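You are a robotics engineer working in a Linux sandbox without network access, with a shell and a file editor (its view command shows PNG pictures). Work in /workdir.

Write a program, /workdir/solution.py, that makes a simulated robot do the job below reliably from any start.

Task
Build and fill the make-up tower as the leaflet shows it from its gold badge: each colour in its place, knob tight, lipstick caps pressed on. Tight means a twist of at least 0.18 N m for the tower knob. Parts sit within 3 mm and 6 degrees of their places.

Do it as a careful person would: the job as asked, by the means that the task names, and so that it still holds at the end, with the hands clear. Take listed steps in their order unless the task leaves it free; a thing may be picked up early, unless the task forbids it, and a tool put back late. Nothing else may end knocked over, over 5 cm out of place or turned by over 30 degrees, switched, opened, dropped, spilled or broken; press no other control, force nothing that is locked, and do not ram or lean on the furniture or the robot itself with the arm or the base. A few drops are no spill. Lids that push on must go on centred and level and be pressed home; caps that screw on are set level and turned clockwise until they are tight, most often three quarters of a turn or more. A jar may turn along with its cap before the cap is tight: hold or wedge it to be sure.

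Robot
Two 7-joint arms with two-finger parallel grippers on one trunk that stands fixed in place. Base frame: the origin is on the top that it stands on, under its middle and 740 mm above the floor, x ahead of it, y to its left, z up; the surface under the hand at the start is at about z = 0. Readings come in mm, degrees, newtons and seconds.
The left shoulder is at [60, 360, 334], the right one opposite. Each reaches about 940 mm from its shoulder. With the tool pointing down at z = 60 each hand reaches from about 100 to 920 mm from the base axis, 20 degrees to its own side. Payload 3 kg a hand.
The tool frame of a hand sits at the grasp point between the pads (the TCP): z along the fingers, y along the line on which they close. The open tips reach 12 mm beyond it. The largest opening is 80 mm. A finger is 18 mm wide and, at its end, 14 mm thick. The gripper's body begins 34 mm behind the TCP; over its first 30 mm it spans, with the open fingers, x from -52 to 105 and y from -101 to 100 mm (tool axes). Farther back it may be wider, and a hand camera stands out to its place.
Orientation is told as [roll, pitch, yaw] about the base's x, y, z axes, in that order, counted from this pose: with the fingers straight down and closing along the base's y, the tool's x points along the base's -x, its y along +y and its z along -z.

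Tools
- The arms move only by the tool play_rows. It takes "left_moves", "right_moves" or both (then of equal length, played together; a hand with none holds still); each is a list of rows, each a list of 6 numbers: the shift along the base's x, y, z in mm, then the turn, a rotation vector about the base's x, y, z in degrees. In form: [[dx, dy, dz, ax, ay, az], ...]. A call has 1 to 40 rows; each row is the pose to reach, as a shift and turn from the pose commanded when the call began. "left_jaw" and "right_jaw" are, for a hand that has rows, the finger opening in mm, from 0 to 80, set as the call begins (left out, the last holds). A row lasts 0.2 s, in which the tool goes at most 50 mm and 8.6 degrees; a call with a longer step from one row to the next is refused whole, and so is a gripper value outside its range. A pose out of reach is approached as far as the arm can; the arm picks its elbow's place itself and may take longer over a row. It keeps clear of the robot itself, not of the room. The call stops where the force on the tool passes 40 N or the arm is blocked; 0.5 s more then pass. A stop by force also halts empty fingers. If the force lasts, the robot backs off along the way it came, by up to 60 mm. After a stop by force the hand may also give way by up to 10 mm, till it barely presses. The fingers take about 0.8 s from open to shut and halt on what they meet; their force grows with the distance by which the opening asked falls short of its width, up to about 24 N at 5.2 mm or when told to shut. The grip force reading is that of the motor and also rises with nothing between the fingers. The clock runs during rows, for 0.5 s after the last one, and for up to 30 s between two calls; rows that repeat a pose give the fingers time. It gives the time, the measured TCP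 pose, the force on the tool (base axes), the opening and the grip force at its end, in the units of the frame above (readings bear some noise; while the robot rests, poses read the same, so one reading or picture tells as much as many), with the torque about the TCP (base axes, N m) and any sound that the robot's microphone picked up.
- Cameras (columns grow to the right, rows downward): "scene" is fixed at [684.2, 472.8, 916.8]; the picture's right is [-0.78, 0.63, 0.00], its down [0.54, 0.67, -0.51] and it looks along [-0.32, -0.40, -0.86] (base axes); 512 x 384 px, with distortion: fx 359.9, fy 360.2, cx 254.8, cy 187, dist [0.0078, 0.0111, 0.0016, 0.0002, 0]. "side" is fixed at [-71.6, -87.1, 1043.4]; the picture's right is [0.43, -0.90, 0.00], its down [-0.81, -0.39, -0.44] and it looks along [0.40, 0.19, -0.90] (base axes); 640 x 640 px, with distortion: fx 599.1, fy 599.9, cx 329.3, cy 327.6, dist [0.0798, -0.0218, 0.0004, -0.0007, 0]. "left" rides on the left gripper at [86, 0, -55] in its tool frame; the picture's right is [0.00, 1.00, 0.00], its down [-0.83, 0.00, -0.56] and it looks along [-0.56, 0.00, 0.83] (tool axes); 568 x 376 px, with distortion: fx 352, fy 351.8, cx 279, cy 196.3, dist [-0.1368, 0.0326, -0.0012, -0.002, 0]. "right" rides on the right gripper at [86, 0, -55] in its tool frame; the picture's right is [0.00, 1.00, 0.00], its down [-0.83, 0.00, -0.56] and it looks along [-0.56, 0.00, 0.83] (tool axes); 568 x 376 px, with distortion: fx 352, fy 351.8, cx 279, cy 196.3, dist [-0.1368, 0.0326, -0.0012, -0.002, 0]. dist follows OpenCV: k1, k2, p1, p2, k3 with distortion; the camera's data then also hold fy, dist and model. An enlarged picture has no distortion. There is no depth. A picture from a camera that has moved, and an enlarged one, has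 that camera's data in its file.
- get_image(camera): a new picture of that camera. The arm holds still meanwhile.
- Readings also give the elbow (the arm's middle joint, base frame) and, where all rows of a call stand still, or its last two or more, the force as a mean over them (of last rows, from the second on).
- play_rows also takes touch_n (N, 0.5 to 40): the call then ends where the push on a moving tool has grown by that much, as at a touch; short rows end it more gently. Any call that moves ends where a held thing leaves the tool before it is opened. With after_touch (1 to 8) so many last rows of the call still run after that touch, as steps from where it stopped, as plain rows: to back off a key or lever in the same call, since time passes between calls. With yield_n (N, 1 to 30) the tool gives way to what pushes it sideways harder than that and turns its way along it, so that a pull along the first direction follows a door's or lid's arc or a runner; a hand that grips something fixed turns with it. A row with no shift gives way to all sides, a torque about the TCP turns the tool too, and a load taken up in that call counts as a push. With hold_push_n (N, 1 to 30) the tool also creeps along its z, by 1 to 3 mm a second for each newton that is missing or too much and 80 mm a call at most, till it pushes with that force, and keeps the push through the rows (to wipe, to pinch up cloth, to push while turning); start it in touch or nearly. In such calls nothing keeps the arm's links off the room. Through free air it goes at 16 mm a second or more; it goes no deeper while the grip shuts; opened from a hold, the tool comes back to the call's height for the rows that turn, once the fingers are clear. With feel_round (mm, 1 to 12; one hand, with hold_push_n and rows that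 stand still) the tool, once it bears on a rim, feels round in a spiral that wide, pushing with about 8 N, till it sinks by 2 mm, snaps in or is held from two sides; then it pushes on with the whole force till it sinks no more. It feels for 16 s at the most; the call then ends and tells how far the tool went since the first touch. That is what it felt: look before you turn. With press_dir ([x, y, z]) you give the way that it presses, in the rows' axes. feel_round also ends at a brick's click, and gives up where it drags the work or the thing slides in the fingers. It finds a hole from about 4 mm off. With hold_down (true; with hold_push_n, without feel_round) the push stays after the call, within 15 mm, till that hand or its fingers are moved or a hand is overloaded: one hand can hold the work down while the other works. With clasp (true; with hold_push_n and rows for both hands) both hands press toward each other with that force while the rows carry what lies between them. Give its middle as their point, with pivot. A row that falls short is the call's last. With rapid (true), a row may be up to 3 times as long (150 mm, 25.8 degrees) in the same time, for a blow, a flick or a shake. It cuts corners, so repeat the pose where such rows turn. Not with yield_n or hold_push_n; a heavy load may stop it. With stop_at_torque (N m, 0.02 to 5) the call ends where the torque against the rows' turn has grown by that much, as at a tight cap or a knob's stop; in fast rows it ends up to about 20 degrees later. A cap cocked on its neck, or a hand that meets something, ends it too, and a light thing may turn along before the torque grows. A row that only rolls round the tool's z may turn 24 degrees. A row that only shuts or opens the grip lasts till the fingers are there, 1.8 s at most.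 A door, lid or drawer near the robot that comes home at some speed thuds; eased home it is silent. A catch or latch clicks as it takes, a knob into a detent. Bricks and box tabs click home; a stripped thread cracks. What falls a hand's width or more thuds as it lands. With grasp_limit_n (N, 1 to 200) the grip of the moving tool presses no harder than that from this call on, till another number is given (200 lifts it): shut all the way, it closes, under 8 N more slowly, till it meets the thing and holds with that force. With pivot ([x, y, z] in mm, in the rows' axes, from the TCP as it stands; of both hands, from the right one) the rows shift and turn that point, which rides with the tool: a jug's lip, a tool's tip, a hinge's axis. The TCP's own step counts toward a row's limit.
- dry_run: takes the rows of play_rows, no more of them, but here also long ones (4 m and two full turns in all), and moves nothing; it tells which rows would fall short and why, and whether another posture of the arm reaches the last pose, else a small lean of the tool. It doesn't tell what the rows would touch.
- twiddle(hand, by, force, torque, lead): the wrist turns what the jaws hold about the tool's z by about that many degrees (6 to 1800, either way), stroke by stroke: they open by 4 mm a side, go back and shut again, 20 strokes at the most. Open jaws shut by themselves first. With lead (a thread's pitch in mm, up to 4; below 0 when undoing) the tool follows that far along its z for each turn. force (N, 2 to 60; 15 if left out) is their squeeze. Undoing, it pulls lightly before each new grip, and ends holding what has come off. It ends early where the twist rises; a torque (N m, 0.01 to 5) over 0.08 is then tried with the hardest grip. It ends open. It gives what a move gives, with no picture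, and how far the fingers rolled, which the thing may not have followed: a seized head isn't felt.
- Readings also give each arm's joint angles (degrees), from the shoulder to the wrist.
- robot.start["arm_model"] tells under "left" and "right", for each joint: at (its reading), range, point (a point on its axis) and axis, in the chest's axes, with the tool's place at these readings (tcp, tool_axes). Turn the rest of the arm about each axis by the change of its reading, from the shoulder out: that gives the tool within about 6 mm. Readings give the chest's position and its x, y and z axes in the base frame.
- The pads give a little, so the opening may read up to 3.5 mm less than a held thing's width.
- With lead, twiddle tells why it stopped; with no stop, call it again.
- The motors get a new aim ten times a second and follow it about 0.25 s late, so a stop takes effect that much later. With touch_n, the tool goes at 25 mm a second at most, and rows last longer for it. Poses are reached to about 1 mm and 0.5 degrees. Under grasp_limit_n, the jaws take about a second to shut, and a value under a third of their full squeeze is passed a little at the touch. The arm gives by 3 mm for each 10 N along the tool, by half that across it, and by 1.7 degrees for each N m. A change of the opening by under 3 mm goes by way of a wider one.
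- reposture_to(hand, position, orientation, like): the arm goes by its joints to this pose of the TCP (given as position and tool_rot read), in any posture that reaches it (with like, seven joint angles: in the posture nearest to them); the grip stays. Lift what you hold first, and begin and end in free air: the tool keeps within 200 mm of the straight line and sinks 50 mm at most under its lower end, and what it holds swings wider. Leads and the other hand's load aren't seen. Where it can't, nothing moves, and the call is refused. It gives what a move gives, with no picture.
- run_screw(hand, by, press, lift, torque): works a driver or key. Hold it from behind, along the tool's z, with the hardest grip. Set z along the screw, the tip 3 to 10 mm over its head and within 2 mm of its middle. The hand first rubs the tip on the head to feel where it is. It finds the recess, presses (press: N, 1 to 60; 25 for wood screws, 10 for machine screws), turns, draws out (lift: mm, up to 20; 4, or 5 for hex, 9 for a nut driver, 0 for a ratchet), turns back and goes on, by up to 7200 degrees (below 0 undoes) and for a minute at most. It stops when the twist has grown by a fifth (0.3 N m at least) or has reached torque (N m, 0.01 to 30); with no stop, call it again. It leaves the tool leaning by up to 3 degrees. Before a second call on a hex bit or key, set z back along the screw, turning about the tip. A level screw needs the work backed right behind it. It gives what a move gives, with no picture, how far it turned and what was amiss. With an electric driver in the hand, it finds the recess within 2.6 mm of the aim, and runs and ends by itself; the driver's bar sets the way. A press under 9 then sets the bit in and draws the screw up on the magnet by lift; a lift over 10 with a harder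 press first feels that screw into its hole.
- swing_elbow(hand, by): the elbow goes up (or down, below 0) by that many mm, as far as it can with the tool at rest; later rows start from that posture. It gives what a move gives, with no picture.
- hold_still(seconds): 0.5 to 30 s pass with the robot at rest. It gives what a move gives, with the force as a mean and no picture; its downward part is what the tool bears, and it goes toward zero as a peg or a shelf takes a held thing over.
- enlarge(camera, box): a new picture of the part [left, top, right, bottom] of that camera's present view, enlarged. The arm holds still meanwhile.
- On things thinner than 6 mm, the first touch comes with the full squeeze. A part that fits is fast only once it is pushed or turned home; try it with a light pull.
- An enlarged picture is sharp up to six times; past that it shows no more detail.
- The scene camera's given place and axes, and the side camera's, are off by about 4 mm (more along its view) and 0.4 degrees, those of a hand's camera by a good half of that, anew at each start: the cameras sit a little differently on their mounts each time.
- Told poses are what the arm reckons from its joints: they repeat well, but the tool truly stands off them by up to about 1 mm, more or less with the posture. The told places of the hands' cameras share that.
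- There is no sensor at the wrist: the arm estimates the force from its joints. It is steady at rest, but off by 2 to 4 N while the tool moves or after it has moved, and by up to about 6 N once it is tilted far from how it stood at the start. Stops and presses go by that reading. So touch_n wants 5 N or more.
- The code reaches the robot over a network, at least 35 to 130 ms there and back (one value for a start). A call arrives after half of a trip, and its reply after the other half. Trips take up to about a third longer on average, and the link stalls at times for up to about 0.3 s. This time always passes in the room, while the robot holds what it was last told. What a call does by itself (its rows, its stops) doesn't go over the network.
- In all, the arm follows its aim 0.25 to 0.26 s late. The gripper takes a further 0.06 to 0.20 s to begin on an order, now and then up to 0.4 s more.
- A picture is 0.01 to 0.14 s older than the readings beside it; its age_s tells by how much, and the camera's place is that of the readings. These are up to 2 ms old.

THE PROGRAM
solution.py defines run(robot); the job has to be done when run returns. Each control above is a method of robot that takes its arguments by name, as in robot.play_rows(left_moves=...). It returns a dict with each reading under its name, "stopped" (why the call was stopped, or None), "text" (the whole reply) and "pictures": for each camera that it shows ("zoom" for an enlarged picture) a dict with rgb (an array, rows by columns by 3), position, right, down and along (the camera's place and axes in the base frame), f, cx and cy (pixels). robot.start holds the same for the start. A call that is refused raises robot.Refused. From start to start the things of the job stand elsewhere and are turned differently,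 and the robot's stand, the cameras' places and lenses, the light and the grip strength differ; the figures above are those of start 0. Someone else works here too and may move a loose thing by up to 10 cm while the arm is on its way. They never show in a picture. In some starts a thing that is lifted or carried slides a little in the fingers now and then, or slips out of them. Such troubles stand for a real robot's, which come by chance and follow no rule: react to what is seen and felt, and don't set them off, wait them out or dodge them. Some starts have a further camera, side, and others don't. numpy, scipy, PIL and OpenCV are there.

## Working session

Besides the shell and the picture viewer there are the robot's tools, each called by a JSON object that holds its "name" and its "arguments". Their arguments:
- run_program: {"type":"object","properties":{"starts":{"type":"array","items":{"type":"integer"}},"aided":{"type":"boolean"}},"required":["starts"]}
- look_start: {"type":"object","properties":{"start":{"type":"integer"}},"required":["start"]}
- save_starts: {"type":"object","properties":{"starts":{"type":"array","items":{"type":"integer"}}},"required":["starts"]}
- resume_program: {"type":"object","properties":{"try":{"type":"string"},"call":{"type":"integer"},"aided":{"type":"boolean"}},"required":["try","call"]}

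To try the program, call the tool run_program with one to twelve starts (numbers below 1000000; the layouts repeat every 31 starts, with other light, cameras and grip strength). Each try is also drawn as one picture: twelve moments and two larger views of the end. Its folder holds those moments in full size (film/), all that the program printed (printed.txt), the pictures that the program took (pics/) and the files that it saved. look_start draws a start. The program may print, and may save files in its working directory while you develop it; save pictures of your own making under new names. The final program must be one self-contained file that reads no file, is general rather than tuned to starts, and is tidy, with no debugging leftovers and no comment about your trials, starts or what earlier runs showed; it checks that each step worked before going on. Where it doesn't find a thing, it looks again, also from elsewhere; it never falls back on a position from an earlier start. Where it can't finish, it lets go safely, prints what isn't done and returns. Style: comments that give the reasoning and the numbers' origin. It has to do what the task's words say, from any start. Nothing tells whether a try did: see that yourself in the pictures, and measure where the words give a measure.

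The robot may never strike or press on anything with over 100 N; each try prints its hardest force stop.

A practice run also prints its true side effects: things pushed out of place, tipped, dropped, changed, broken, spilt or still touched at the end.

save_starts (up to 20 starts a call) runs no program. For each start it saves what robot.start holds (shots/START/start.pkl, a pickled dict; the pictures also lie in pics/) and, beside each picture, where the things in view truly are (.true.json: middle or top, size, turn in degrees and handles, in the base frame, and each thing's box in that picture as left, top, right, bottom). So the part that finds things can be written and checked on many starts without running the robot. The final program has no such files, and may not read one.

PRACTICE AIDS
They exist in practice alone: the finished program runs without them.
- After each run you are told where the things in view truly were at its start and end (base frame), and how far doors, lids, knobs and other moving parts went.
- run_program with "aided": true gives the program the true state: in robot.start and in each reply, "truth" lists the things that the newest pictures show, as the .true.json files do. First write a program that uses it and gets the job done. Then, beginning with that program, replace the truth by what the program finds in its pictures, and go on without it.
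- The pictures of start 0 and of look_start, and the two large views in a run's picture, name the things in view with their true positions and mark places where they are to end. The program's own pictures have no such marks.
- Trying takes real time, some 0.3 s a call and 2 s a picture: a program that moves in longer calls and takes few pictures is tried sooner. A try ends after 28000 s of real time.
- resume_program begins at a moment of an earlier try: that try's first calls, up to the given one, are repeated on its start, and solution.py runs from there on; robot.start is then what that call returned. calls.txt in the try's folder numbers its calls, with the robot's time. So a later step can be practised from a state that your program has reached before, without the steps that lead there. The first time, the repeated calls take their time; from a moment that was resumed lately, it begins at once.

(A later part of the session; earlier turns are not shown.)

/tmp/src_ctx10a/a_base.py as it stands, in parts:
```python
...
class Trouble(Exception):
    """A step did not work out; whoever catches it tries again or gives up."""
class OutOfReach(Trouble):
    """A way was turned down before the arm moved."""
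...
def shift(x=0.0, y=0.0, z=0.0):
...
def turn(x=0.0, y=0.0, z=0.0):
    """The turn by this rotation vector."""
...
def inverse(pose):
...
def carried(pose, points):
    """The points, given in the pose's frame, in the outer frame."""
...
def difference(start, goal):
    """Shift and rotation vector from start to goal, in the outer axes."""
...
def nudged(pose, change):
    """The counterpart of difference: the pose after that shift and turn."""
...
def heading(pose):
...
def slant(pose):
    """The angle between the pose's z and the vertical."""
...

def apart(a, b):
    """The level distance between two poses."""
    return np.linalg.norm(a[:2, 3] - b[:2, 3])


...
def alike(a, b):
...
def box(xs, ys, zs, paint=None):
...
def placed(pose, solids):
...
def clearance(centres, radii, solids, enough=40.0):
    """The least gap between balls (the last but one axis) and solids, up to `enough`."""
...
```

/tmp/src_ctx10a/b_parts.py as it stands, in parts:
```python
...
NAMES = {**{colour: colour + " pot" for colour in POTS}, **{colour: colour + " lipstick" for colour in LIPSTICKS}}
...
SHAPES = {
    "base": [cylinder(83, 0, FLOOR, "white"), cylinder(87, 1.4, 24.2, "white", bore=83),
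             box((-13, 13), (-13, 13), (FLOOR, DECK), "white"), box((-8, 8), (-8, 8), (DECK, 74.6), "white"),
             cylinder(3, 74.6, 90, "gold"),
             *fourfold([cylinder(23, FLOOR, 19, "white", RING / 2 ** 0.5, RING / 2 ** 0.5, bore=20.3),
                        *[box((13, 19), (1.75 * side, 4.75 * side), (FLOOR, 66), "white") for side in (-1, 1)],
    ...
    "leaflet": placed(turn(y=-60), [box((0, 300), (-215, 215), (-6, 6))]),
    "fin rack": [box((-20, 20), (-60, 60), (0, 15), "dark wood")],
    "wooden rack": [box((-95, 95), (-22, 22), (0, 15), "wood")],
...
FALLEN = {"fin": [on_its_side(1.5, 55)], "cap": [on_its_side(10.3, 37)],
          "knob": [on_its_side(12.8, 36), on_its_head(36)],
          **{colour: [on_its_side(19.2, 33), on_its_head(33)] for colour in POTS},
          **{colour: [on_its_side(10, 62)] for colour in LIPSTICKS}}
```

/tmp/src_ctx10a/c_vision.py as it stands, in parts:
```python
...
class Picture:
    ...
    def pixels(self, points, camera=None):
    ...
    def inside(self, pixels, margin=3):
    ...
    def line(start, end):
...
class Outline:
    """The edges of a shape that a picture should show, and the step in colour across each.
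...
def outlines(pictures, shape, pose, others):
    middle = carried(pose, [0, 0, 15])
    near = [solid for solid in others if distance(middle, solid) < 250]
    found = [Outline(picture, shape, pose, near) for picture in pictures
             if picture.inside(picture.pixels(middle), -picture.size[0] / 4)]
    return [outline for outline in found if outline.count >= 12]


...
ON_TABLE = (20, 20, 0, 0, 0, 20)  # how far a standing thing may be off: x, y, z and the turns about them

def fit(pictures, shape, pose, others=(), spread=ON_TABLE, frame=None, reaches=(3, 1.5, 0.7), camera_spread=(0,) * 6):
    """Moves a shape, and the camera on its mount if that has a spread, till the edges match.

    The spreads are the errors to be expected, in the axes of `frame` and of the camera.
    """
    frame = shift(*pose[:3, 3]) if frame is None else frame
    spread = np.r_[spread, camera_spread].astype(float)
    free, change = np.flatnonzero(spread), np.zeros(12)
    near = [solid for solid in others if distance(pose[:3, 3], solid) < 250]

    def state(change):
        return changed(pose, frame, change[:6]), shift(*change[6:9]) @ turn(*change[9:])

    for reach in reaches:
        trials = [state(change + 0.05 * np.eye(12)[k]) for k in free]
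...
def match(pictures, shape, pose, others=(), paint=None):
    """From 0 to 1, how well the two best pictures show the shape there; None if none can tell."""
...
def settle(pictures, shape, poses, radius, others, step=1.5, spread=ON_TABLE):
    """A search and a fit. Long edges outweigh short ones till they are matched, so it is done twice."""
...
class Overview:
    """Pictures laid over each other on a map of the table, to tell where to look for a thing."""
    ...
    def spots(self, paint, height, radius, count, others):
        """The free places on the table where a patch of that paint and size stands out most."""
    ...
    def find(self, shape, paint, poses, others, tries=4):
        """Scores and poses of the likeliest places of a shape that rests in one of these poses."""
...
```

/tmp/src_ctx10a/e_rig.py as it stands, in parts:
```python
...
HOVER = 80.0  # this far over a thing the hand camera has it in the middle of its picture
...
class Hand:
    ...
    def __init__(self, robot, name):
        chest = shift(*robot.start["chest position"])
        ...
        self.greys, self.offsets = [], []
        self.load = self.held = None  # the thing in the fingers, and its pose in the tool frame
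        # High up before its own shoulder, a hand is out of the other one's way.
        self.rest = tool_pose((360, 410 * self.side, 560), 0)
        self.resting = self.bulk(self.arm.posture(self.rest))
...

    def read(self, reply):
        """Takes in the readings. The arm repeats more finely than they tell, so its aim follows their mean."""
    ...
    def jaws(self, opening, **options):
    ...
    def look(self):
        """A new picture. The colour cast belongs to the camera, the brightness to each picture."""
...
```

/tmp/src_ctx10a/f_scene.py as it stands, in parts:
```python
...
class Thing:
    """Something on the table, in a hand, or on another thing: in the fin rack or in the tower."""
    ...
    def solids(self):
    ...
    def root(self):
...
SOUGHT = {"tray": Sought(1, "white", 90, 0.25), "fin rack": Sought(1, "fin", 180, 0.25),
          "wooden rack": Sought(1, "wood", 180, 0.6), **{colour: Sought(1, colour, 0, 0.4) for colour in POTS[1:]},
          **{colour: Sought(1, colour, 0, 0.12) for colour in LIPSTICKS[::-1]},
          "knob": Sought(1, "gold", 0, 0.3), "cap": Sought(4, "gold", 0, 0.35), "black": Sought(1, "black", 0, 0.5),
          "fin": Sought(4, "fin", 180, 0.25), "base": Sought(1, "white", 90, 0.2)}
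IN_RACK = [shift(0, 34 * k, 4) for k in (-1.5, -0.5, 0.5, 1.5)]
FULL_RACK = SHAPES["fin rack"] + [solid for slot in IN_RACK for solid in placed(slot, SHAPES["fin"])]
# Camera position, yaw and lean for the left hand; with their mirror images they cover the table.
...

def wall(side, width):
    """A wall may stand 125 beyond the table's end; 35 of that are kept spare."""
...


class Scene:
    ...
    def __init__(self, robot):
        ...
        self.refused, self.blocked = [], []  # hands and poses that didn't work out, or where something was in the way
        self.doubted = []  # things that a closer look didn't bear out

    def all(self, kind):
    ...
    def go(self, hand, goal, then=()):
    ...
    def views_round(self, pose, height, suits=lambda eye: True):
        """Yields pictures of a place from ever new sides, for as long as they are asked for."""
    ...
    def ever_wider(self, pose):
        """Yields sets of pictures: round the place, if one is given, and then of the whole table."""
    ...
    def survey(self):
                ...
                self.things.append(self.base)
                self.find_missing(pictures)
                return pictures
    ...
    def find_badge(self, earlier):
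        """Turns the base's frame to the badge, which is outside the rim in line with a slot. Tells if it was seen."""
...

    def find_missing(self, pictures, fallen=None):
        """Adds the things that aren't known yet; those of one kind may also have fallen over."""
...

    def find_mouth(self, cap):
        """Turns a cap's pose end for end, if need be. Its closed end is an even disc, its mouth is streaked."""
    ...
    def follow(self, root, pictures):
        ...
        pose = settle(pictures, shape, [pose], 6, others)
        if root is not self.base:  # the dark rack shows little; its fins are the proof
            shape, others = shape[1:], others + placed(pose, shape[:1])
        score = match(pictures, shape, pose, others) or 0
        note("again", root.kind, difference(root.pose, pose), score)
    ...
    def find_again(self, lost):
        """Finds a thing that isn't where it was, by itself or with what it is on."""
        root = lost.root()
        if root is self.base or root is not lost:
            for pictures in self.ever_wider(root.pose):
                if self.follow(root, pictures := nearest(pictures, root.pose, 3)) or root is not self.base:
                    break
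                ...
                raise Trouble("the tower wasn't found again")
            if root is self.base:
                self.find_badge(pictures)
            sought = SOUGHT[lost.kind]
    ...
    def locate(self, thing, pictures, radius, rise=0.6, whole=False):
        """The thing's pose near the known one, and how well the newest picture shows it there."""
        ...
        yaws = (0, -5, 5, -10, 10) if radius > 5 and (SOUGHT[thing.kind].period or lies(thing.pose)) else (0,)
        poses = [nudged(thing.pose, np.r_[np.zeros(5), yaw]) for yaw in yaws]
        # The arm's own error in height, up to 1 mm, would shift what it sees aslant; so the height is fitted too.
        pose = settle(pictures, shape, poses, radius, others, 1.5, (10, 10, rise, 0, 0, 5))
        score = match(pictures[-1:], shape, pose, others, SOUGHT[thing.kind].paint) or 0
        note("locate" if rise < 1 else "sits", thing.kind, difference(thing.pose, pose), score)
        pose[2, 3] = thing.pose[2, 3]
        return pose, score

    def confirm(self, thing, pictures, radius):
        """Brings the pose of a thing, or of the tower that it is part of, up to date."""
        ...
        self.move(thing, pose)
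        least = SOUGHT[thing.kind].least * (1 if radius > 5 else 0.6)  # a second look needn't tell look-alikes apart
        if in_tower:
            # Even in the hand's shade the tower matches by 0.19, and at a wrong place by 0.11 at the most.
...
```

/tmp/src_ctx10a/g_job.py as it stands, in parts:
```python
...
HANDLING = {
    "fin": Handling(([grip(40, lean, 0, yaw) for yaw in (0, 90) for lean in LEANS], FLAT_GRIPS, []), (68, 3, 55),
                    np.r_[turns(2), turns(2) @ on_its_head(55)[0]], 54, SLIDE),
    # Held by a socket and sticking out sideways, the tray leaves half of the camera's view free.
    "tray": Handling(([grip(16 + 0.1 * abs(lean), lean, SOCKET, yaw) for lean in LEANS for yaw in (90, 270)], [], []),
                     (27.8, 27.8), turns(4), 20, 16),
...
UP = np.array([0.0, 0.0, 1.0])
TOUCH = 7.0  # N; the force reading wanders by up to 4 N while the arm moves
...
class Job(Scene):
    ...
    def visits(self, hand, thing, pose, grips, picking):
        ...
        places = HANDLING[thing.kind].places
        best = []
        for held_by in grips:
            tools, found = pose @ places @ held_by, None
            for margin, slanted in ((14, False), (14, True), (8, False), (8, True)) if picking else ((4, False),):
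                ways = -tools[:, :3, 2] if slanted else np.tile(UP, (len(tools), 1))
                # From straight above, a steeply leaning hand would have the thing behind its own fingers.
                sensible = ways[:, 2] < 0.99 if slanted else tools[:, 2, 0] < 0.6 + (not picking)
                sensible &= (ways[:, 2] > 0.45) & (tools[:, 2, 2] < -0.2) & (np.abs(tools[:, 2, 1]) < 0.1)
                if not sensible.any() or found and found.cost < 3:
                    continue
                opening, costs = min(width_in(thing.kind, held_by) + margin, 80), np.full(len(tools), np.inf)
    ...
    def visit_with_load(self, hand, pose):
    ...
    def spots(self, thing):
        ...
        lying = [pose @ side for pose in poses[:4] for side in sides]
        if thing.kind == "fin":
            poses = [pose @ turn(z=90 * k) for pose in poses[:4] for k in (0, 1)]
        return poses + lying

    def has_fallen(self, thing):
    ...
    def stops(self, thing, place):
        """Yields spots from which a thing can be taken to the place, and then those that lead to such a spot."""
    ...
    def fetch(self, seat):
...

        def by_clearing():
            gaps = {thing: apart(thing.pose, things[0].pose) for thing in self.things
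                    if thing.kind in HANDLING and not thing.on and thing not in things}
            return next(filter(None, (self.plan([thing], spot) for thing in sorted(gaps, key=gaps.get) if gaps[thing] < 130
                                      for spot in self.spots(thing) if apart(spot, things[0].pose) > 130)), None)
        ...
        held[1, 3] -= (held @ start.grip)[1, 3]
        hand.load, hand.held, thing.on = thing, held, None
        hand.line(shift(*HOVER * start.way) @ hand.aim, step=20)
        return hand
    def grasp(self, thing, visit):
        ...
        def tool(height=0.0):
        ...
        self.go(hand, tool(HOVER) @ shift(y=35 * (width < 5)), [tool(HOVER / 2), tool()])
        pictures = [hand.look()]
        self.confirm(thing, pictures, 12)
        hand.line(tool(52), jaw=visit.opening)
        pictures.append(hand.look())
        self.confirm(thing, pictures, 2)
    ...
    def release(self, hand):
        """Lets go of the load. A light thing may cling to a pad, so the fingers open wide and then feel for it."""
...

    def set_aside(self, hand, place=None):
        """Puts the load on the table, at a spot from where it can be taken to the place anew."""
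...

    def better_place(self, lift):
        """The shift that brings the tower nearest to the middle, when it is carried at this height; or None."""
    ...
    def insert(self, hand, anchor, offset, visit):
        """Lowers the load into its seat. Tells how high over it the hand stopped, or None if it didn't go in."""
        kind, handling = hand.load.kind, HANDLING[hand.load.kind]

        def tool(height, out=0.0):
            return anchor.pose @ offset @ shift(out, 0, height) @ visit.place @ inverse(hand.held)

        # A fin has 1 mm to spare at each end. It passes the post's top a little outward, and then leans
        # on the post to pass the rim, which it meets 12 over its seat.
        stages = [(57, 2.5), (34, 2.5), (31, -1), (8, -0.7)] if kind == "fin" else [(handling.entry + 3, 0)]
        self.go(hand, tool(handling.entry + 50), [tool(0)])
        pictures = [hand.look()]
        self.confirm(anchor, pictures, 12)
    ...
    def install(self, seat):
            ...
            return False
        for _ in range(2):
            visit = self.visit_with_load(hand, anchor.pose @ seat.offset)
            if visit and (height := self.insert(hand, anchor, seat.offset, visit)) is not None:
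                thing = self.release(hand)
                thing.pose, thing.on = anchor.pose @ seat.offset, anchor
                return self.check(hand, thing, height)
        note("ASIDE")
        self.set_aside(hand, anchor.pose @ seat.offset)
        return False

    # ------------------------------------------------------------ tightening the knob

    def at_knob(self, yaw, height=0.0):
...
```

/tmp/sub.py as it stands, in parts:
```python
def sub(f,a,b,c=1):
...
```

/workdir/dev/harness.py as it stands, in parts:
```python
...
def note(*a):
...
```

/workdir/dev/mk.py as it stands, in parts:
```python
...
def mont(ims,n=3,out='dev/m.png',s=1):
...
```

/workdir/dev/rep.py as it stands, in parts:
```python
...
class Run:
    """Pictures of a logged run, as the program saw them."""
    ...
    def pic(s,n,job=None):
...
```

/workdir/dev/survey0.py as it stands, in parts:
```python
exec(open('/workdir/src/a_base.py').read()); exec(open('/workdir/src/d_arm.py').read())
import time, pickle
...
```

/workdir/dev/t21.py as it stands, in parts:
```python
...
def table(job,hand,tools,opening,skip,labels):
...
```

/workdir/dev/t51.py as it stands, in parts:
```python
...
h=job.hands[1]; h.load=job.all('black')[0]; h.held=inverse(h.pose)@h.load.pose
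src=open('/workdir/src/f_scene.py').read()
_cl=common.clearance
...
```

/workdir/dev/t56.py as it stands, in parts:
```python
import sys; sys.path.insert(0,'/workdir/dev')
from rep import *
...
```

```bash
cd /workdir; export OMP_NUM_THREADS=1; cp -r src /tmp/src_ctx11a; grep -H " mouth " runs/*/notes.txt | cut -c6-120; cat > dev/t57.py <<'E'
import sys; sys.path.insert(0,'/workdir/dev')
from rep import *
import re
ims=[]
for f in sorted(glob.glob('/workdir/runs/0[23]*/notes.txt')):
    ev=re.findall(r'^(\d+) mouth <(\S+) (\S+) (\S+)\|(\S+?)(?: s(\S+))?> (\w+) (\S+)',open(f).read(),re.M)
    if not ev: continue
    name=f.split('/')[-2]; R=Run(name)
    for n,x,y,z,h,s,closed,v in ev:
        p=R.pic(int(n)); pose=shift(float(x),float(y),float(z))@turn(z=float(h))@turn(x=float(s or 0))
        c=p.pixels(carried(pose,[0,0,18])).astype(int); im=cv2.getRectSubPix(p.rgb,(70,70),(float(c[0]),float(c[1])))
        im=cv2.resize(im,None,fx=3,fy=3,interpolation=cv2.INTER_CUBIC); cv2.putText(im,f'{name[:3]}/{name[9:]} {n} {v}',(3,15),0,.5,(255,255,0),1); ims.append(im)
mont(ims,5)
E
python3 dev/t57.py
```

```text
029_start37/notes.txt:654 mouth <404.7 -247.5 0.0|1.2> True 0.02
030_start37/notes.txt:470 mouth <292.3 -118.3 10.3|8.6 s90.0> True 0.07
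030_start37/notes.txt:527 mouth <428.1 -131.6 10.3|16.3 s90.0> True 0.25
031_start38/notes.txt:546 mouth <269.6 -598.0 0.0|1.3> True 0.24
031_start52/notes.txt:435 mouth <263.5 -169.4 0.0|1.0> True 0.01
```

View /workdir/dev/m.png

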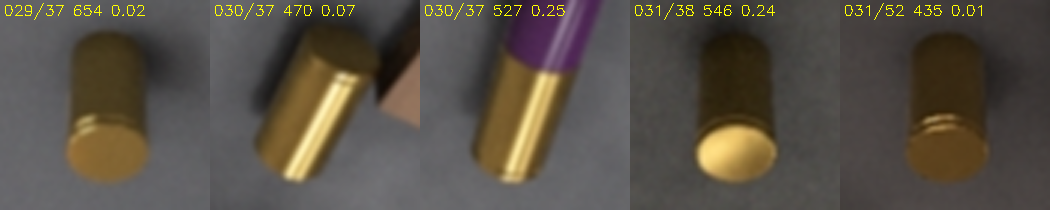

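```bash
cd /workdir; export OMP_NUM_THREADS=1; sed -n '/^592/,$p' runs/031_start38/notes.txt | cut -c1-160 | head -50; grep -n "get_image" runs/031_start38/calls.txt | tail -14 | cut -c1-60
```

```text
592 DONE 17
592 plan by_a_spot cap right <269.6 -598.0 37.0|1.3 s180.0> 122.0 1.28 8.1 34.6 [0.82 -0.20 0.53]
596 locate cap [0.03 -0.32 -0.44 -0.00 -0.00 0.04] 0.83
598 locate cap [-0.05 -0.23 -0.81 -0.00 0.00 0.07] 0.74
600 grasp None 19.8 [-0.14 0.03 -0.25 -0.00 0.21 -0.20] [0.30 2.00 2.20]
601 ASIDE
606 aside [0.40 0.12 -0.43 0.04 0.23 -0.09]
610 released 0.00
610 plan directly cap left <420.0 198.5 10.3|-135.0 s90.0> 45.0 5.0 2.27 34.6 [0.00 -0.71 0.71]
616 locate cap [1.04 0.53 -0.79 0.00 0.00 0.01] 0.83
618 locate cap [0.02 -0.09 -1.03 0.00 -0.00 -0.08] 0.86
620 grasp None 19.5 [-0.32 0.13 -0.17 0.00 -0.00 -0.13] [0.60 -0.30 -1.20]
624 locate base [0.74 -0.61 0.32 -0.00 -0.00 -0.53] 0.70
624 locate tray [-0.25 0.15 0.06 -0.00 -0.00 0.17] 0.66
624 tower 0.69
626 locate tray [0.01 0.01 0.18 -0.00 -0.00 0.03] 0.57
626 tower 0.59
627 down True [0.36 -0.17 29.7 -0.03 -0.00 0.25] [-1.50 -1.60 0.30] None
631 locate base [0.35 0.02 0.32 -0.00 -0.00 -0.24] 0.69
631 locate tray [-0.28 0.12 0.00 -0.00 -0.00 0.11] 0.64
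631 tower 0.69
633 locate tray [-0.05 -0.07 0.13 -0.00 0.00 0.07] 0.58
633 tower 0.59
634 down True [0.45 -0.10 29.8 -0.03 -0.00 -0.19] [0.00 -1.70 1.70] None
635 ASIDE
639 aside [0.30 0.12 -0.12 -0.10 -0.14 0.20]
643 released 0.00
643 plan directly cap left <420.0 198.5 10.3|-135.0 s90.0> 45.0 5.0 2.27 34.6 [0.00 -0.71 0.71]
647 locate cap [-0.31 0.26 -0.80 0.00 0.00 -0.12] 0.82
649 locate cap [0.11 -0.22 -1.01 0.00 -0.00 0.02] 0.86
651 grasp None 19.5 [-0.54 -0.16 0.03 -0.10 -0.14 -0.04] [1.30 -1.50 -0.80]
655 locate base [0.32 -0.22 0.42 0.00 0.00 -0.16] 0.69
655 locate tray [-0.30 0.15 0.09 0.00 0.00 0.10] 0.64
655 tower 0.69
657 locate tray [-0.02 0.11 0.15 0.00 0.00 0.12] 0.56
657 tower 0.59
658 down True [0.40 -0.37 30.4 -0.09 -0.08 0.07] [0.80 -2.20 2.50] None
662 locate base [0.18 -0.25 0.41 -0.00 -0.00 -0.24] 0.69
662 locate tray [-0.25 0.18 0.09 -0.00 0.00 0.17] 0.66
662 tower 0.69
664 locate tray [0.06 0.04 0.13 -0.00 -0.00 0.06] 0.56
664 tower 0.59
665 down True [0.42 -0.23 30.2 -0.09 -0.08 -0.32] [0.40 -1.90 1.70] None
666 ASIDE
670 aside [0.30 0.03 -0.78 0.39 -0.09 0.04]
674 released 0.00
674 plan directly cap left <420.0 198.5 10.3|-135.0 s90.0> 45.0 5.0 2.27 34.6 [0.00 -0.71 0.71]
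678 locate cap [-0.01 0.58 -0.80 0.00 0.00 -0.03] 0.82
680 locate cap [0.04 -0.17 -1.01 0.00 0.00 -0.08] 0.87
682 grasp None 19.5 [0.02 -0.04 -0.17 -0.10 -0.21 0.10] [0.70 -2.00 -0.40]
879:879 1461.0 s get_image
881:881 1462.8 s get_image
895:895 1492.2 s get_image
897:897 1493.6 s get_image
903:903 1504.6 s get_image
905:905 1506.4 s get_image
910:910 1512.8 s get_image
912:912 1514.5 s get_image
926:926 1542.8 s get_image
928:928 1544.1 s get_image
934:934 1554.9 s get_image
936:936 1556.8 s get_image
941:941 1563.1 s get_image
943:943 1564.8 s get_image
```

```bash
cd /workdir; export OMP_NUM_THREADS=1; cat > dev/t58.py <<'E'
import sys; sys.path.insert(0,'/workdir/dev')
from rep import *
import re
D=[]
for name in ['031_start33','031_start49','031_start57','031_start52','031_start58','031_start37','030_start42','030_start45']:
    R=Run(name); N=open(f'/workdir/runs/{name}/notes.txt').read()
    ns=[int(n) for n in re.findall(r'^(\d+) locate fin',N,re.M)][6:8]
    job=R.job(ns[0]); rack=job.all('fin rack')[0]; P=[R.pic(n,job) for n in ns]
    fin=[t for t in job.things if t.on is rack]
    for f in fin: f.pose=job.locate(f,P,12)[0]
    D.append((name,P,rack.pose,job.others(rack),fin))
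pickle.dump([(n,P,p,[tuple(s) for s in o],[f.pose for f in fin]) for n,P,p,o,fin in []],open('/tmp/x.pkl','wb'))
def shape(H,w,L,W,floor='pad'):
    ys=[-L,*[34*k+s*w/2 for k in(-1.5,-.5,.5,1.5) for s in(-1,1)],L]
    return [box((-W,W),(-L,L),(0,4),floor)]+[box((-W,W),ys[2*i:2*i+2],(4,H),'dark wood') for i in range(5)]
def ev(S,show=False):
    out=[]
    for name,P,pose,others,fin in D:
        q=settle(P,S,[pose],8,others,1.5,(10,10,.3,0,0,5)); out.append(match(P,S,q,others))
        if show: print(name,difference(pose,q).round(1),round(out[-1],2),[np.round((inverse(q)@f.pose)[:3,3],2) for f in fin],[round(heading(inverse(q)@f.pose),1) for f in fin])
    return round(np.mean(out),3)
for H in (15,16,17,18): print('H',H,ev(shape(H,5.7,64,20)))
for w in (5,5.4,5.8,6.2): print('w',w,ev(shape(16,w,64,20)))
for L in (63,64,65,66): print('L',L,ev(shape(16,5.7,L,20)))
for W in (19,20,21): print('W',W,ev(shape(16,5.7,64,W)))
print(ev(shape(16,5.7,64,20,'dark wood')))
ev(shape(16,5.7,64,20),True)
E
python3 dev/t58.py
```

```text
H 15 0.441
H 16 0.451
H 17 0.439
H 18 0.446
w 5 0.459
w 5.4 0.449
w 5.8 0.45
w 6.2 0.448
L 63 0.425
L 64 0.451
L 65 0.462
L 66 0.438
W 19 0.433
W 20 0.451
W 21 0.467
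0.404
031_start33 [-1.6  8.2  0.5  0.   0.   0.3] 0.5 [array([-4.98, 16.72,  3.46])] [np.float64(-0.3)]
031_start49 [ 0.8 -6.3  0.7  0.   0.   0.1] 0.46 [array([ 5.28, 17.05,  3.35])] [np.float64(0.3)]
031_start57 [-2.7  4.6  0.1  0.   0.   0.1] 0.49 [array([ -5.21, -51.29,   3.95])] [np.float64(-0.1)]
031_start52 [ 0.4 -6.2  0.   0.   0.   0. ] 0.43 [array([ 5.77, 51.31,  3.97])] [np.float64(-0.0)]
031_start58 [ 0.7 -4.8  0.1  0.   0.   0.2] 0.4 [array([ 6.76, 51.16,  3.94])] [np.float64(-0.1)]
031_start37 [-1.2 -2.4  0.3  0.   0.   0.3] 0.43 [array([ 5.12, 16.72,  3.72])] [np.float64(-0.3)]
030_start42 [ 0.  -6.1  0.   0.   0.   0. ] 0.44 [array([ 6.07, 51.25,  3.95])] [np.float64(-0.1)]
030_start45 [-0.8 -2.5  0.   0.   0.   0.4] 0.45 [array([  3.2 , -51.37,   3.96])] [np.float64(-0.6)]
```

```bash
cd /workdir; export OMP_NUM_THREADS=1; sed -i '/^for H in/,$d' dev/t58.py; cat >> dev/t58.py <<'E'
for W in (23,24,25,26,27): print('W',W,ev(shape(16,5.6,65,W)))
for H in (14,15,16,17,18): print('H',H,ev(shape(H,5.6,65,25)))
for w in (4.6,5,5.4,5.8,6.2): print('w',w,ev(shape(16,w,65,25)))
for L in (64,65,66): print('L',L,ev(shape(16,5.6,L,25)))
ev(shape(16,5.6,65,25),True)
E
python3 dev/t58.py
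```

```text
W 23 0.511
W 24 0.571
W 25 0.603
W 26 0.553
W 27 0.508
H 14 0.593
H 15 0.588
H 16 0.603
H 17 0.584
H 18 0.564
w 4.6 0.62
w 5 0.611
w 5.4 0.6
w 5.8 0.595
w 6.2 0.589
L 64 0.584
L 65 0.603
L 66 0.566
031_start33 [-1.   3.3 -0.   0.   0.   0.3] 0.62 [array([-0.04, 16.74,  4.03])] [np.float64(-0.3)]
031_start49 [ 1.4 -1.   0.   0.   0.   0.2] 0.58 [array([ 0.02, 17.36,  3.99])] [np.float64(0.2)]
031_start57 [ 0.   0.4 -0.   0.   0.   0.1] 0.64 [array([ -0.21, -51.2 ,   4.04])] [np.float64(-0.1)]
031_start52 [ 0.8 -1.1 -0.1  0.   0.   0.1] 0.59 [array([ 0.68, 51.27,  4.06])] [np.float64(-0.1)]
031_start58 [ 0.2  0.4 -0.1  0.   0.   0.2] 0.6 [array([ 1.6 , 51.23,  4.09])] [np.float64(-0.1)]
031_start37 [ 0.3  1.3 -0.2  0.   0.  -0.3] 0.56 [array([ 0.87, 16.75,  4.23])] [np.float64(0.4)]
030_start42 [ 0.9 -1.  -0.2  0.   0.   0.1] 0.61 [array([ 1.01, 51.29,  4.18])] [np.float64(-0.1)]
030_start45 [-1.6  1.4 -0.3  0.   0.  -0.8] 0.62 [array([  0.33, -51.34,   4.26])] [np.float64(0.7)]
```

```bash
cd /workdir; export OMP_NUM_THREADS=1; cat > /tmp/e1.py <<'E'
import sys; sys.path.insert(0,'/tmp')
from sub import sub
sub('src/b_parts.py','''    "fin rack": [box((-20, 20), (-60, 60), (0, 15), "dark wood")],''',
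'''    "fin rack": [box((-25, 25), (-65, 65), (0, 4), "pad"),  # the grooves' floor is in deep shade
                 *[box((-25, 25), (max(y - 14.5, -65), min(y + 14.5, 65)), (4, 16), "dark wood")
                   for y in range(-68, 69, 34)]],''')
sub('src/c_vision.py','''    found = [Outline(picture, shape, pose, near) for picture in pictures
             if picture.inside(picture.pixels(middle), -picture.size[0] / 4)]
''','''    found = [Outline(picture, shape, pose, near) for picture in pictures]
''')
sub('src/c_vision.py','''def fit(pictures, shape, pose, others=(), spread=ON_TABLE, frame=None, reaches=(3, 1.5, 0.7), camera_spread=(0,) * 6):
    """Moves a shape, and the camera on its mount if that has a spread, till the edges match.

    The spreads are the errors to be expected, in the axes of `frame` and of the camera.
    """
    frame = shift(*pose[:3, 3]) if frame is None else frame
''','''def fit(pictures, shape, pose, others=(), spread=ON_TABLE, reaches=(3, 1.5, 0.7), camera_spread=(0,) * 6):
    """Moves a shape, and the camera on its mount if that has a spread, till the edges match.

    The spreads are the errors to be expected: in level axes that are turned with the shape, and in the camera's.
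    """
    frame = shift(*pose[:3, 3]) @ turn(z=heading(pose))
''')
sub('src/f_scene.py','''        self.doubted = []  # things that a closer look didn't bear out''','''        self.doubted = []  # things that weren't where they were thought to be''')
a=open('/workdir/src/f_scene.py').read()
i=a.index('    def find_missing('); 
new='''    def candidates(self, overview, kind, rests):
        """Scores and poses of the likeliest places of one more such thing, the best first."""
        shape, paint = FULL_RACK if kind == "fin rack" else SHAPES[kind], SOUGHT[kind].paint
        tries = 10 if paint in ("gold", "black") else 4  # these have many look-alikes
        found = [item for poses in rests for item in overview.find(shape, paint, poses, self.others(), tries)]
        return sorted(found, key=lambda item: -item[0])

    def is_new(self, kind, pose):
        known = [solid for thing in self.all(kind) for solid in thing.solids()]
        return clearance(carried(pose, [[0, 0, 18]]), np.zeros(1), known) > 5

    def find_standing(self, pictures):
        """Adds all the things that these pictures show standing on the table."""
        overview = Overview(pictures)
        for kind, sought in SOUGHT.items():
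            found = self.candidates(overview, kind, rests(kind)[:1]) if len(self.all(kind)) < sought.count else []
            note(kind, found[:sought.count + 2])
            for score, pose in found:
                if score > sought.least and len(self.all(kind)) < sought.count and self.is_new(kind, pose):
                    self.things.append(Thing(kind, pose))
                    if kind == "fin rack":
                        self.things += [Thing("fin", pose @ groove, self.things[-1]) for groove in GROOVES]

    def examine(self, thing):
        """Whether two close looks from different sides bear out a thing on the table. They also tell how it rests."""
        pictures, others = list(itertools.islice(self.views_round(thing.pose, 225), 2)), self.others(thing)
        spot = shift(*carried(thing.pose, [0, 0, max(map(top, thing.shape)) / 2])[:2])
        found = [settle(pictures, thing.shape, [spot @ pose for pose in poses], 14, others, 2)
                 for poses in rests(thing.kind)]
        scores = [match(pictures, thing.shape, pose, others, SOUGHT[thing.kind].paint) or 0 for pose in found]
        note("examine", thing.kind, thing.pose, len(pictures), found, scores)
        thing.pose = found[np.argmax(scores)]
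        return max(scores) > min(SOUGHT[thing.kind].least, 0.4) and self.is_new(thing.kind, thing.pose)

    def look_for(self, kind, near=None):
        """Looks till one more thing of this kind is known. Whatever might be it gets a close look."""
        def promise(item):
            return item[0] - 0.15 * sum(thing.kind == kind and alike(thing.pose, item[1]) for thing in self.doubted)

        tried = []
        for pictures in self.ever_wider(near):
            found = sorted(self.candidates(Overview(pictures), kind, rests(kind)), key=promise, reverse=True)
            note(kind, found[:4])
            for score, pose in found[:4]:
                if score > 0.7 * SOUGHT[kind].least and all(apart(pose, other) > 25 for other in tried):
                    tried.append(pose)
                    if self.examine(thing := Thing(kind, pose)):
                        self.things.append(thing)
                        return self.find_mouth(thing) if kind == "cap" else None
                    self.doubted.append(Thing(kind, pose))
        raise Trouble(f"the {NAMES.get(kind, kind)} wasn't found")

'''
j=a.index('    def find_mouth(')
open('/workdir/src/f_scene.py','w').write(a[:i]+new+a[j:])
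sub('src/f_scene.py','self.find_missing(pictures)','self.find_standing(pictures)')
sub('src/f_scene.py','''IN_RACK = [shift(0, 34 * k, 4) for k in (-1.5, -0.5, 0.5, 1.5)]
FULL_RACK = SHAPES["fin rack"] + [solid for slot in IN_RACK for solid in placed(slot, SHAPES["fin"])]''',
'''GROOVES = [shift(0, 34 * k, 4) for k in (-1.5, -0.5, 0.5, 1.5)]
FULL_RACK = SHAPES["fin rack"] + [solid for groove in GROOVES for solid in placed(groove, SHAPES["fin"])]''')
sub('src/f_scene.py','''def wall(side, width):''','''def rests(kind):
    """Sets of poses in which a thing may rest on the table: standing, and after a fall."""
    return [[turn(z=yaw) for yaw in range(0, SOUGHT[kind].period or 1, 4)], *FALLEN.get(kind, [])]


def wall(side, width):''')
sub('src/f_scene.py','''        if root is not self.base:  # the dark rack shows little; its fins are the proof
            shape, others = shape[1:], others + placed(pose, shape[:1])
''','')
sub('src/f_scene.py','''        root = lost.root()
        if root is self.base or root is not lost:
''','''        root = lost.root()
        if root.kind in ("base", "fin rack"):
            before = root.pose
''')
sub('src/f_scene.py','''            if root is self.base:
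                self.find_badge(pictures)''','''            if root is self.base and np.abs(difference(before, root.pose)).max() > 5:
                self.find_badge(pictures)  # its four sides are alike''')
sub('src/f_scene.py','''        poses = [nudged(thing.pose, np.r_[np.zeros(5), yaw]) for yaw in yaws]
        # The arm's own error in height, up to 1 mm, would shift what it sees aslant; so the height is fitted too.
        pose = settle(pictures, shape, poses, radius, others, 1.5, (10, 10, rise, 0, 0, 5))
        score = match(pictures[-1:], shape, pose, others, SOUGHT[thing.kind].paint) or 0
''','''        poses = [nudged(thing.pose, np.r_[np.zeros(5), yaw]) for yaw in yaws]
        in_groove = thing.on in self.all("fin rack")  # where a fin may lean by up to 10 degrees
        if in_groove and radius > 5:
            poses = [upright(pose) @ turn(x=lean) for pose in poses for lean in (0, -4, 4, -8, 8)]
        # The arm's own error in height, up to 1 mm, would shift what it sees aslant; so the height is fitted too.
        pose = settle(pictures, shape, poses, radius, others, 1.5, (10, 10, rise, 3 * in_groove, 0, 5))
        score = match(pictures[-1:], shape, pose, others, thing.kind != "fin rack" and SOUGHT[thing.kind].paint) or 0
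''')
sub('src/f_scene.py','''        least = SOUGHT[thing.kind].least * (1 if radius > 5 else 0.6)  # a second look needn't tell look-alikes apart
''','''        # From straight above a thing matches less well, but there are no look-alikes to tell it from any more.
        least = min(SOUGHT[thing.kind].least * (1 if radius > 5 else 0.6), 0.3)
''')
sub('src/a_base.py','''def apart(a, b):''','''def upright(pose):
    return shift(*pose[:3, 3]) @ turn(z=heading(pose))


def apart(a, b):''')
sub('src/c_vision.py','frame = shift(*pose[:3, 3]) @ turn(z=heading(pose))','frame = upright(pose)')
# ---- job
sub('src/g_job.py','''        best = []
        for held_by in grips:
            tools, found = pose @ places @ held_by, None
''','''        # A thing that leans is drawn out along its own axis.
        up, best = pose[:3, 2] * np.sign(pose[2, 2]) if abs(pose[2, 2]) > 0.85 else UP, []
        for held_by in grips:
            tools, found = pose @ places @ held_by, None
''')
sub('src/g_job.py','''ways = -tools[:, :3, 2] if slanted else np.tile(UP, (len(tools), 1))''','''ways = -tools[:, :3, 2] if slanted else np.tile(up, (len(tools), 1))''')
sub('src/g_job.py','''                sensible &= (ways[:, 2] > 0.45) & (tools[:, 2, 2] < -0.2) & (np.abs(tools[:, 2, 1]) < 0.1)
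''','''                sensible &= (ways[:, 2] > 0.45) & (tools[:, 2, 2] < -0.2)
                sensible &= np.abs(tools[:, 2, 1]) < 0.1 + np.linalg.norm(up[:2])  # the pads stay level, if it does
''')
sub('src/g_job.py','''        if thing.kind == "fin":
            poses = [pose @ turn(z=90 * k) for pose in poses[:4] for k in (0, 1)]
        return poses + lying
''','''        if thing.kind == "fin":  # it topples on the table more often than not, so the rack's grooves come first
            grooves = [rack.pose @ groove for rack in self.all("fin rack") for groove in GROOVES]
            poses = [*[pose for pose in grooves if all(apart(pose, fin.pose) > 17 for fin in self.all("fin") if fin.on)],
                     *[pose @ turn(z=90 * k) for pose in poses[:4] for k in (0, 1)]]
        return poses + lying
''')
sub('src/g_job.py','''        def by_clearing():
''','''        def by_clearing():
            if not things[0].on and not self.examine(things[0]):
                return None
''')
sub('src/g_job.py','''        hand.load, hand.held, thing.on = thing, held, None
''','''        hand.load, hand.held, hand.tries, thing.on = thing, held, 0, None
''')
sub('src/e_rig.py','''        self.load = self.held = None  # the thing in the fingers, and its pose in the tool frame
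''','''        self.load = self.held = None  # the thing in the fingers, and its pose in the tool frame
        self.tries = 0  # to bring it to its seat in this grip
''')
sub('src/g_job.py','''        pictures = [hand.look()]
        self.confirm(thing, pictures, 12)
        hand.line(tool(52), jaw=visit.opening)
''','''        pictures, leaning = [hand.look()], slant(thing.pose)
        self.confirm(thing, pictures, 12)
        if abs(slant(thing.pose) - leaning) > 3:
            raise OutOfReach("it leans")  # so the grip is chosen anew
        hand.line(tool(52), jaw=visit.opening)
''')
a=open('/workdir/src/g_job.py').read()
i=a.index('    def set_aside('); j=a.index('    def better_place(')
new='''    def put_in_rack(self, hand, pose, visit):
        """Tells whether a fin went into this groove. It has 1 mm to spare a side, so it is tried to both sides too."""
        rack, = self.all("fin rack")
        groove = inverse(rack.pose) @ pose
        for across in (0, 1.6, -1.6):
            if self.insert(hand, rack, groove @ shift(y=across), visit) is not None:
                fin = self.release(hand)
                fin.pose, fin.on = rack.pose @ groove, rack
                return True
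        return False

    def set_aside(self, hand, place=None):
        """Puts the load down, at a spot from where it can be taken to the place anew."""
        for pose in itertools.chain(() if place is None else self.stops(hand.load, place), self.spots(hand.load)):
            if not (visit := self.visit_with_load(hand, pose)):
                continue
            if hand.load.kind != "fin" or pose[2, 3] < 3:
                break
            with suppress(OutOfReach):
                if hand.tries < 9 and self.put_in_rack(hand, pose, visit):
                    return
        else:
            raise Trouble("there is no room to put it down")
        pose = pose @ visit.place
        self.go(hand, shift(z=HOVER) @ pose @ visit.grip, [pose @ visit.grip])
        hand.line(shift(z=30) @ pose @ visit.grip)
        hand.line(shift(z=-3) @ pose @ visit.grip, step=3, touch_n=TOUCH)
        note("aside", difference(pose @ visit.grip, hand.pose))
        hand.jaws(0, grasp_limit_n=2)  # in a light grip it settles on the table before it is on its own
        self.release(hand).pose = pose

'''
open('/workdir/src/g_job.py','w').write(a[:i]+new+a[j:])
sub('src/g_job.py','''        kind, handling = hand.load.kind, HANDLING[hand.load.kind]

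''','''        kind, handling = hand.load.kind, HANDLING[hand.load.kind]
        if anchor.kind == "fin rack":  # its grooves are 12 deep
            handling = handling._replace(entry=12, inside=9)

''')
sub('src/g_job.py','''        stages = [(57, 2.5), (34, 2.5), (31, -1), (8, -0.7)] if kind == "fin" else [(handling.entry + 3, 0)]
        self.go(hand, tool(handling.entry + 50), [tool(0)])
''','''        stages = [(handling.entry + 3, 0)]
        if kind == "fin" and anchor is self.base:
            stages = [(57, 2.5), (34, 2.5), (31, -1), (8, -0.7)]
        self.go(hand, tool(handling.entry + 50), [tool(0)])
        hand.tries += 1
''')
sub('src/g_job.py','''        for _ in range(2):
            visit = self.visit_with_load(hand, anchor.pose @ seat.offset)
            if visit and (height := self.insert(hand, anchor, seat.offset, visit)) is not None:
''','''        while hand.tries < 2 and (visit := self.visit_with_load(hand, anchor.pose @ seat.offset)):
            if (height := self.insert(hand, anchor, seat.offset, visit)) is not None:
''')
sub('src/g_job.py','''        note("ASIDE")
        self.set_aside(hand, anchor.pose @ seat.offset)
''','''        note("ASIDE")
        thing, tried = hand.load, hand.tries
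        self.set_aside(hand, anchor.pose @ seat.offset)
        if tried and thing.kind == "cap":
            self.find_mouth(thing)
''')
E
python3 /tmp/e1.py; grep -n "frame" src/c_vision.py src/e_rig.py src/f_scene.py | head -20; (python3 dev/t47.py 0 2 > /tmp/a0.txt 2>&1 &  python3 dev/t47.py 1 2 > /tmp/a1.txt 2>&1; wait); cat /tmp/a0.txt /tmp/a1.txt | cut -c1-200
```

```text
src/c_vision.py:213:def changed(pose, frame, change):
src/c_vision.py:214:    """The pose after a shift and turn in the frame's axes, about the frame's origin."""
src/c_vision.py:215:    return frame @ shift(*change[:3]) @ turn(*change[3:]) @ inverse(frame) @ pose
src/c_vision.py:226:    frame = upright(pose)
src/c_vision.py:232:        return changed(pose, frame, change[:6]), shift(*change[6:9]) @ turn(*change[9:])
src/e_rig.py:40:        self.load = self.held = None  # the thing in the fingers, and its pose in the tool frame
src/f_scene.py:243:        """Turns the base's frame to the badge, which is outside the rim in line with a slot. Tells if it was seen."""
025_start0 MISS   {} [[596.0 0.34 788.0 0.10] [760.0 2.07 816.0 0.41]] [600, 816]
025_start4 MISS   {} [[644.0 0.24 788.0 0.09] [720.0 1.54 808.0 0.34]] [648, 808]
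029_start41 MISS   {} [[696.0 0.15 788.0 0.08] [696.0 1.59 808.0 0.30]] [700, 808]
030_start33 MISS   {} [[644.0 0.26 784.0 0.08] [716.0 1.58 812.0 0.32]] [648, 812]
030_start37 MISS   {} [[644.0 0.31 788.0 0.09] [744.0 1.57 804.0 0.28]] [648, 804]
030_start40 MISS   {} [[-888.0 0.10 792.0 0.00] [448.0 1.58 808.0 0.39]] [792, 808]
030_start44 MISS   {} [[-888.0 0.10 784.0 0.00] [596.0 1.58 804.0 0.31]] [784, 804]
030_start46 MISS   {} [[496.0 0.78 784.0 0.12] [792.0 1.07 804.0 0.38]] [500, 804]
030_start54 MISS   {} [[444.0 0.57 792.0 0.17] [-892.0 0.06 808.0 0.00]] [448, 808]
031_start33 MISS   {} [[644.0 0.23 748.0 0.08] [712.0 1.82 772.0 0.38]] [648, 772]
031_start38 MISS   {} [[-888.0 0.08 756.0 0.00] [548.0 1.48 768.0 0.29]] [756, 768]
031_start49 MISS   {} [[644.0 0.18 752.0 0.08] [720.0 2.41 776.0 0.31]] [648, 776]
031_start52 MISS   {} [[-888.0 0.09 752.0 0.00] [644.0 1.64 768.0 0.30]] [752, 768]
031_start56 MISS   {} [[544.0 0.56 752.0 0.10] [744.0 1.31 772.0 0.38]] [548, 772]
031_start58 MISS   {} [[592.0 0.45 752.0 0.09] [760.0 2.20 764.0 0.39]] [596, 764]
025_start1 MISS   {} [[644.0 0.30 788.0 0.11] [720.0 1.61 804.0 0.29]] [648, 804]
025_start5 MISS   {} [[644.0 0.36 788.0 0.09] [716.0 1.90 804.0 0.34]] [648, 804]
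029_start50 MISS   {} [[544.0 0.60 784.0 0.12] [744.0 1.01 808.0 0.39]] [548, 808]
030_start34 MISS   {} [[444.0 0.50 784.0 0.17] [780.0 0.20 804.0 0.02]] [448, 784]
030_start38 MISS   {} [[-888.0 0.06 792.0 0.00] [548.0 1.44 804.0 0.31]] [792, 804]
030_start42 MISS   {} [[644.0 0.29 792.0 0.09] [720.0 1.70 804.0 0.31]] [648, 804]
030_start45 MISS   {} [[644.0 0.17 784.0 0.09] [716.0 1.60 808.0 0.34]] [648, 808]
030_start48 MISS   {} [[-888.0 0.12 788.0 0.00] [644.0 1.62 812.0 0.30]] [788, 812]
030_start55 MISS   {} [[548.0 0.66 788.0 0.11] [744.0 1.13 808.0 0.39]] [552, 808]
031_start37 MISS   {} [[644.0 0.26 748.0 0.08] [716.0 1.57 772.0 0.35]] [648, 772]
031_start47 MISS   {} [[644.0 0.27 752.0 0.08] [720.0 2.03 768.0 0.36]] [648, 768]
031_start51 MISS   {} [[596.0 0.49 744.0 0.11] [764.0 3.6 772.0 0.43]] [600, 772]
031_start55 MISS   {} [[544.0 0.53 748.0 0.11] [744.0 1.15 768.0 0.37]] [548, 768]
031_start57 MISS   {} [[640.0 0.30 748.0 0.08] [720.0 2.57 764.0 0.35]] [644, 764]
031_start59 MISS   {} [[-888.0 0.09 748.0 0.00] [644.0 1.63 772.0 0.28]] [748, 772]
```

```bash
cd /workdir; export OMP_NUM_THREADS=1; cat > dev/t59.py <<'E'
import sys; sys.path.insert(0,'/workdir/dev')
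from rep import *
import re,time
for name in sys.argv[1:]:
    R=Run(name); N=open(f'/workdir/runs/{name}/notes.txt').read()
    ns=[int(n) for n in re.findall(r'^(\d+) locate fin',N,re.M)]; out=[]
    for a,b in zip(ns,ns[1:]):
        if b-a!=2: continue
        job=R.job(a); rack=job.all('fin rack')[0]; P=[R.pic(n,job) for n in (a,b)]
        fins=[t for t in job.things if t.on is rack]
        if not fins: continue
        f=min(fins,key=lambda f:np.linalg.norm(np.cross(f.pose[:3,3]+[0,0,40]-P[1].tool[:3,3],[0,0,1]))); p0=f.pose; res=[]
        for on in (None,rack):
            f.on=on; f.pose=p0; t=time.time(); f.pose,s1=job.locate(f,P[:1],12); l1=slant(f.pose); f.pose,s2=job.locate(f,P,2); res.append(f.pose)
        d=inverse(res[0])@res[1]
        out.append('%.1f/%.1f d%s s%.2f'%(l1,slant(f.pose),np.round(carried(d,[0,0,40])[:2],1),s2))
    print(name,' | '.join(out),'t%.1f'%(time.time()-t))
E
python3 dev/t59.py 031_start33 031_start37 031_start38 031_start47 031_start49 031_start51 > /tmp/a0.txt 2>&1 & python3 dev/t59.py 031_start52 031_start55 031_start56 031_start57 031_start58 031_start59; wait; cat /tmp/a0.txt
```

```text
031_start52 0.3/0.2 d[ 0. -0.] s0.94 | 0.2/0.1 d[-0.  0.] s0.93 | 0.2/0.1 d[-0. -0.] s0.85 | 1.6/0.1 d[-0.  0.] s0.76 t0.2
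031_start55 0.4/0.3 d[ 0.1 -0. ] s0.93 | 0.1/0.0 d[0. 0.] s0.85 | 0.5/0.2 d[ 0. -0.] s0.95 | 0.3/0.2 d[0. 0.] s0.90 t0.4
031_start56 0.1/0.2 d[ 0.1 -0. ] s0.89 | 0.2/0.2 d[ 0.1 -0. ] s0.87 | 0.2/0.1 d[ 0. -0.] s0.80 | 0.3/0.4 d[0.1 0.1] s0.92 t0.2
031_start57 0.2/0.1 d[ 0. -0.] s0.78 | 0.2/0.2 d[ 0. -0.] s0.78 | 0.2/0.1 d[ 0. -0.] s0.82 | 0.0/0.2 d[-0.  0.] s0.92 t0.2
031_start58 0.2/0.0 d[ 0. -0.] s0.88 | 0.1/0.0 d[ 0. -0.] s0.88 | 0.0/0.0 d[0. 0.] s0.79 | 0.0/0.0 d[0. 0.] s0.75 t0.2
031_start59 0.2/0.1 d[-0.  0.] s0.89 | 0.1/0.2 d[-0.  0.] s0.86 | 0.2/0.1 d[0. 0.] s0.84 | 0.2/0.3 d[-0.1  0.1] s0.92 t0.2
031_start33 0.1/0.2 d[ 0.1 -0. ] s0.88 | 0.2/0.2 d[ 0.1 -0. ] s0.88 | 0.0/0.2 d[ 0.1 -0. ] s0.77 | 1.5/0.3 d[-0. -0.] s0.85 t0.2
031_start37 0.2/0.1 d[ 0. -0.] s0.86 | 0.3/0.3 d[-0.  0.] s0.94 | 0.2/0.1 d[-0.  0.] s0.90 | 0.3/0.4 d[ 0.1 -0.1] s0.86 t0.2
031_start38 0.1/0.0 d[-0.  0.] s0.94 | 0.1/0.1 d[ 0. -0.] s0.76 | 0.1/0.0 d[0. 0.] s0.92 | 0.1/0.0 d[-0.  0.] s0.89 t0.2
031_start47 0.3/0.1 d[-0. -0.] s0.95 | 0.3/0.0 d[ 0. -0.] s0.94 | 0.3/0.2 d[ 0. -0.] s0.95 | 0.9/0.7 d[-0.  -0.1] s0.94 | 10.1/8.8 d[ 6.4 21.8] s0.02 t0.1
031_start49 0.2/0.1 d[-0.  0.] s0.87 | 0.2/0.1 d[-0. -0.] s0.71 | 0.2/0.2 d[ 0.1 -0.1] s0.84 | 0.1/0.3 d[-0.1  0.1] s0.71 t0.2
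031_start51 0.3/0.5 d[ 0.1 -0.1] s0.79 | 0.1/0.1 d[-0.1  0. ] s0.76 | 0.1/0.0 d[-0. -0.] s0.76 | 0.1/0.0 d[-0.  0.] s0.81 t0.2
```

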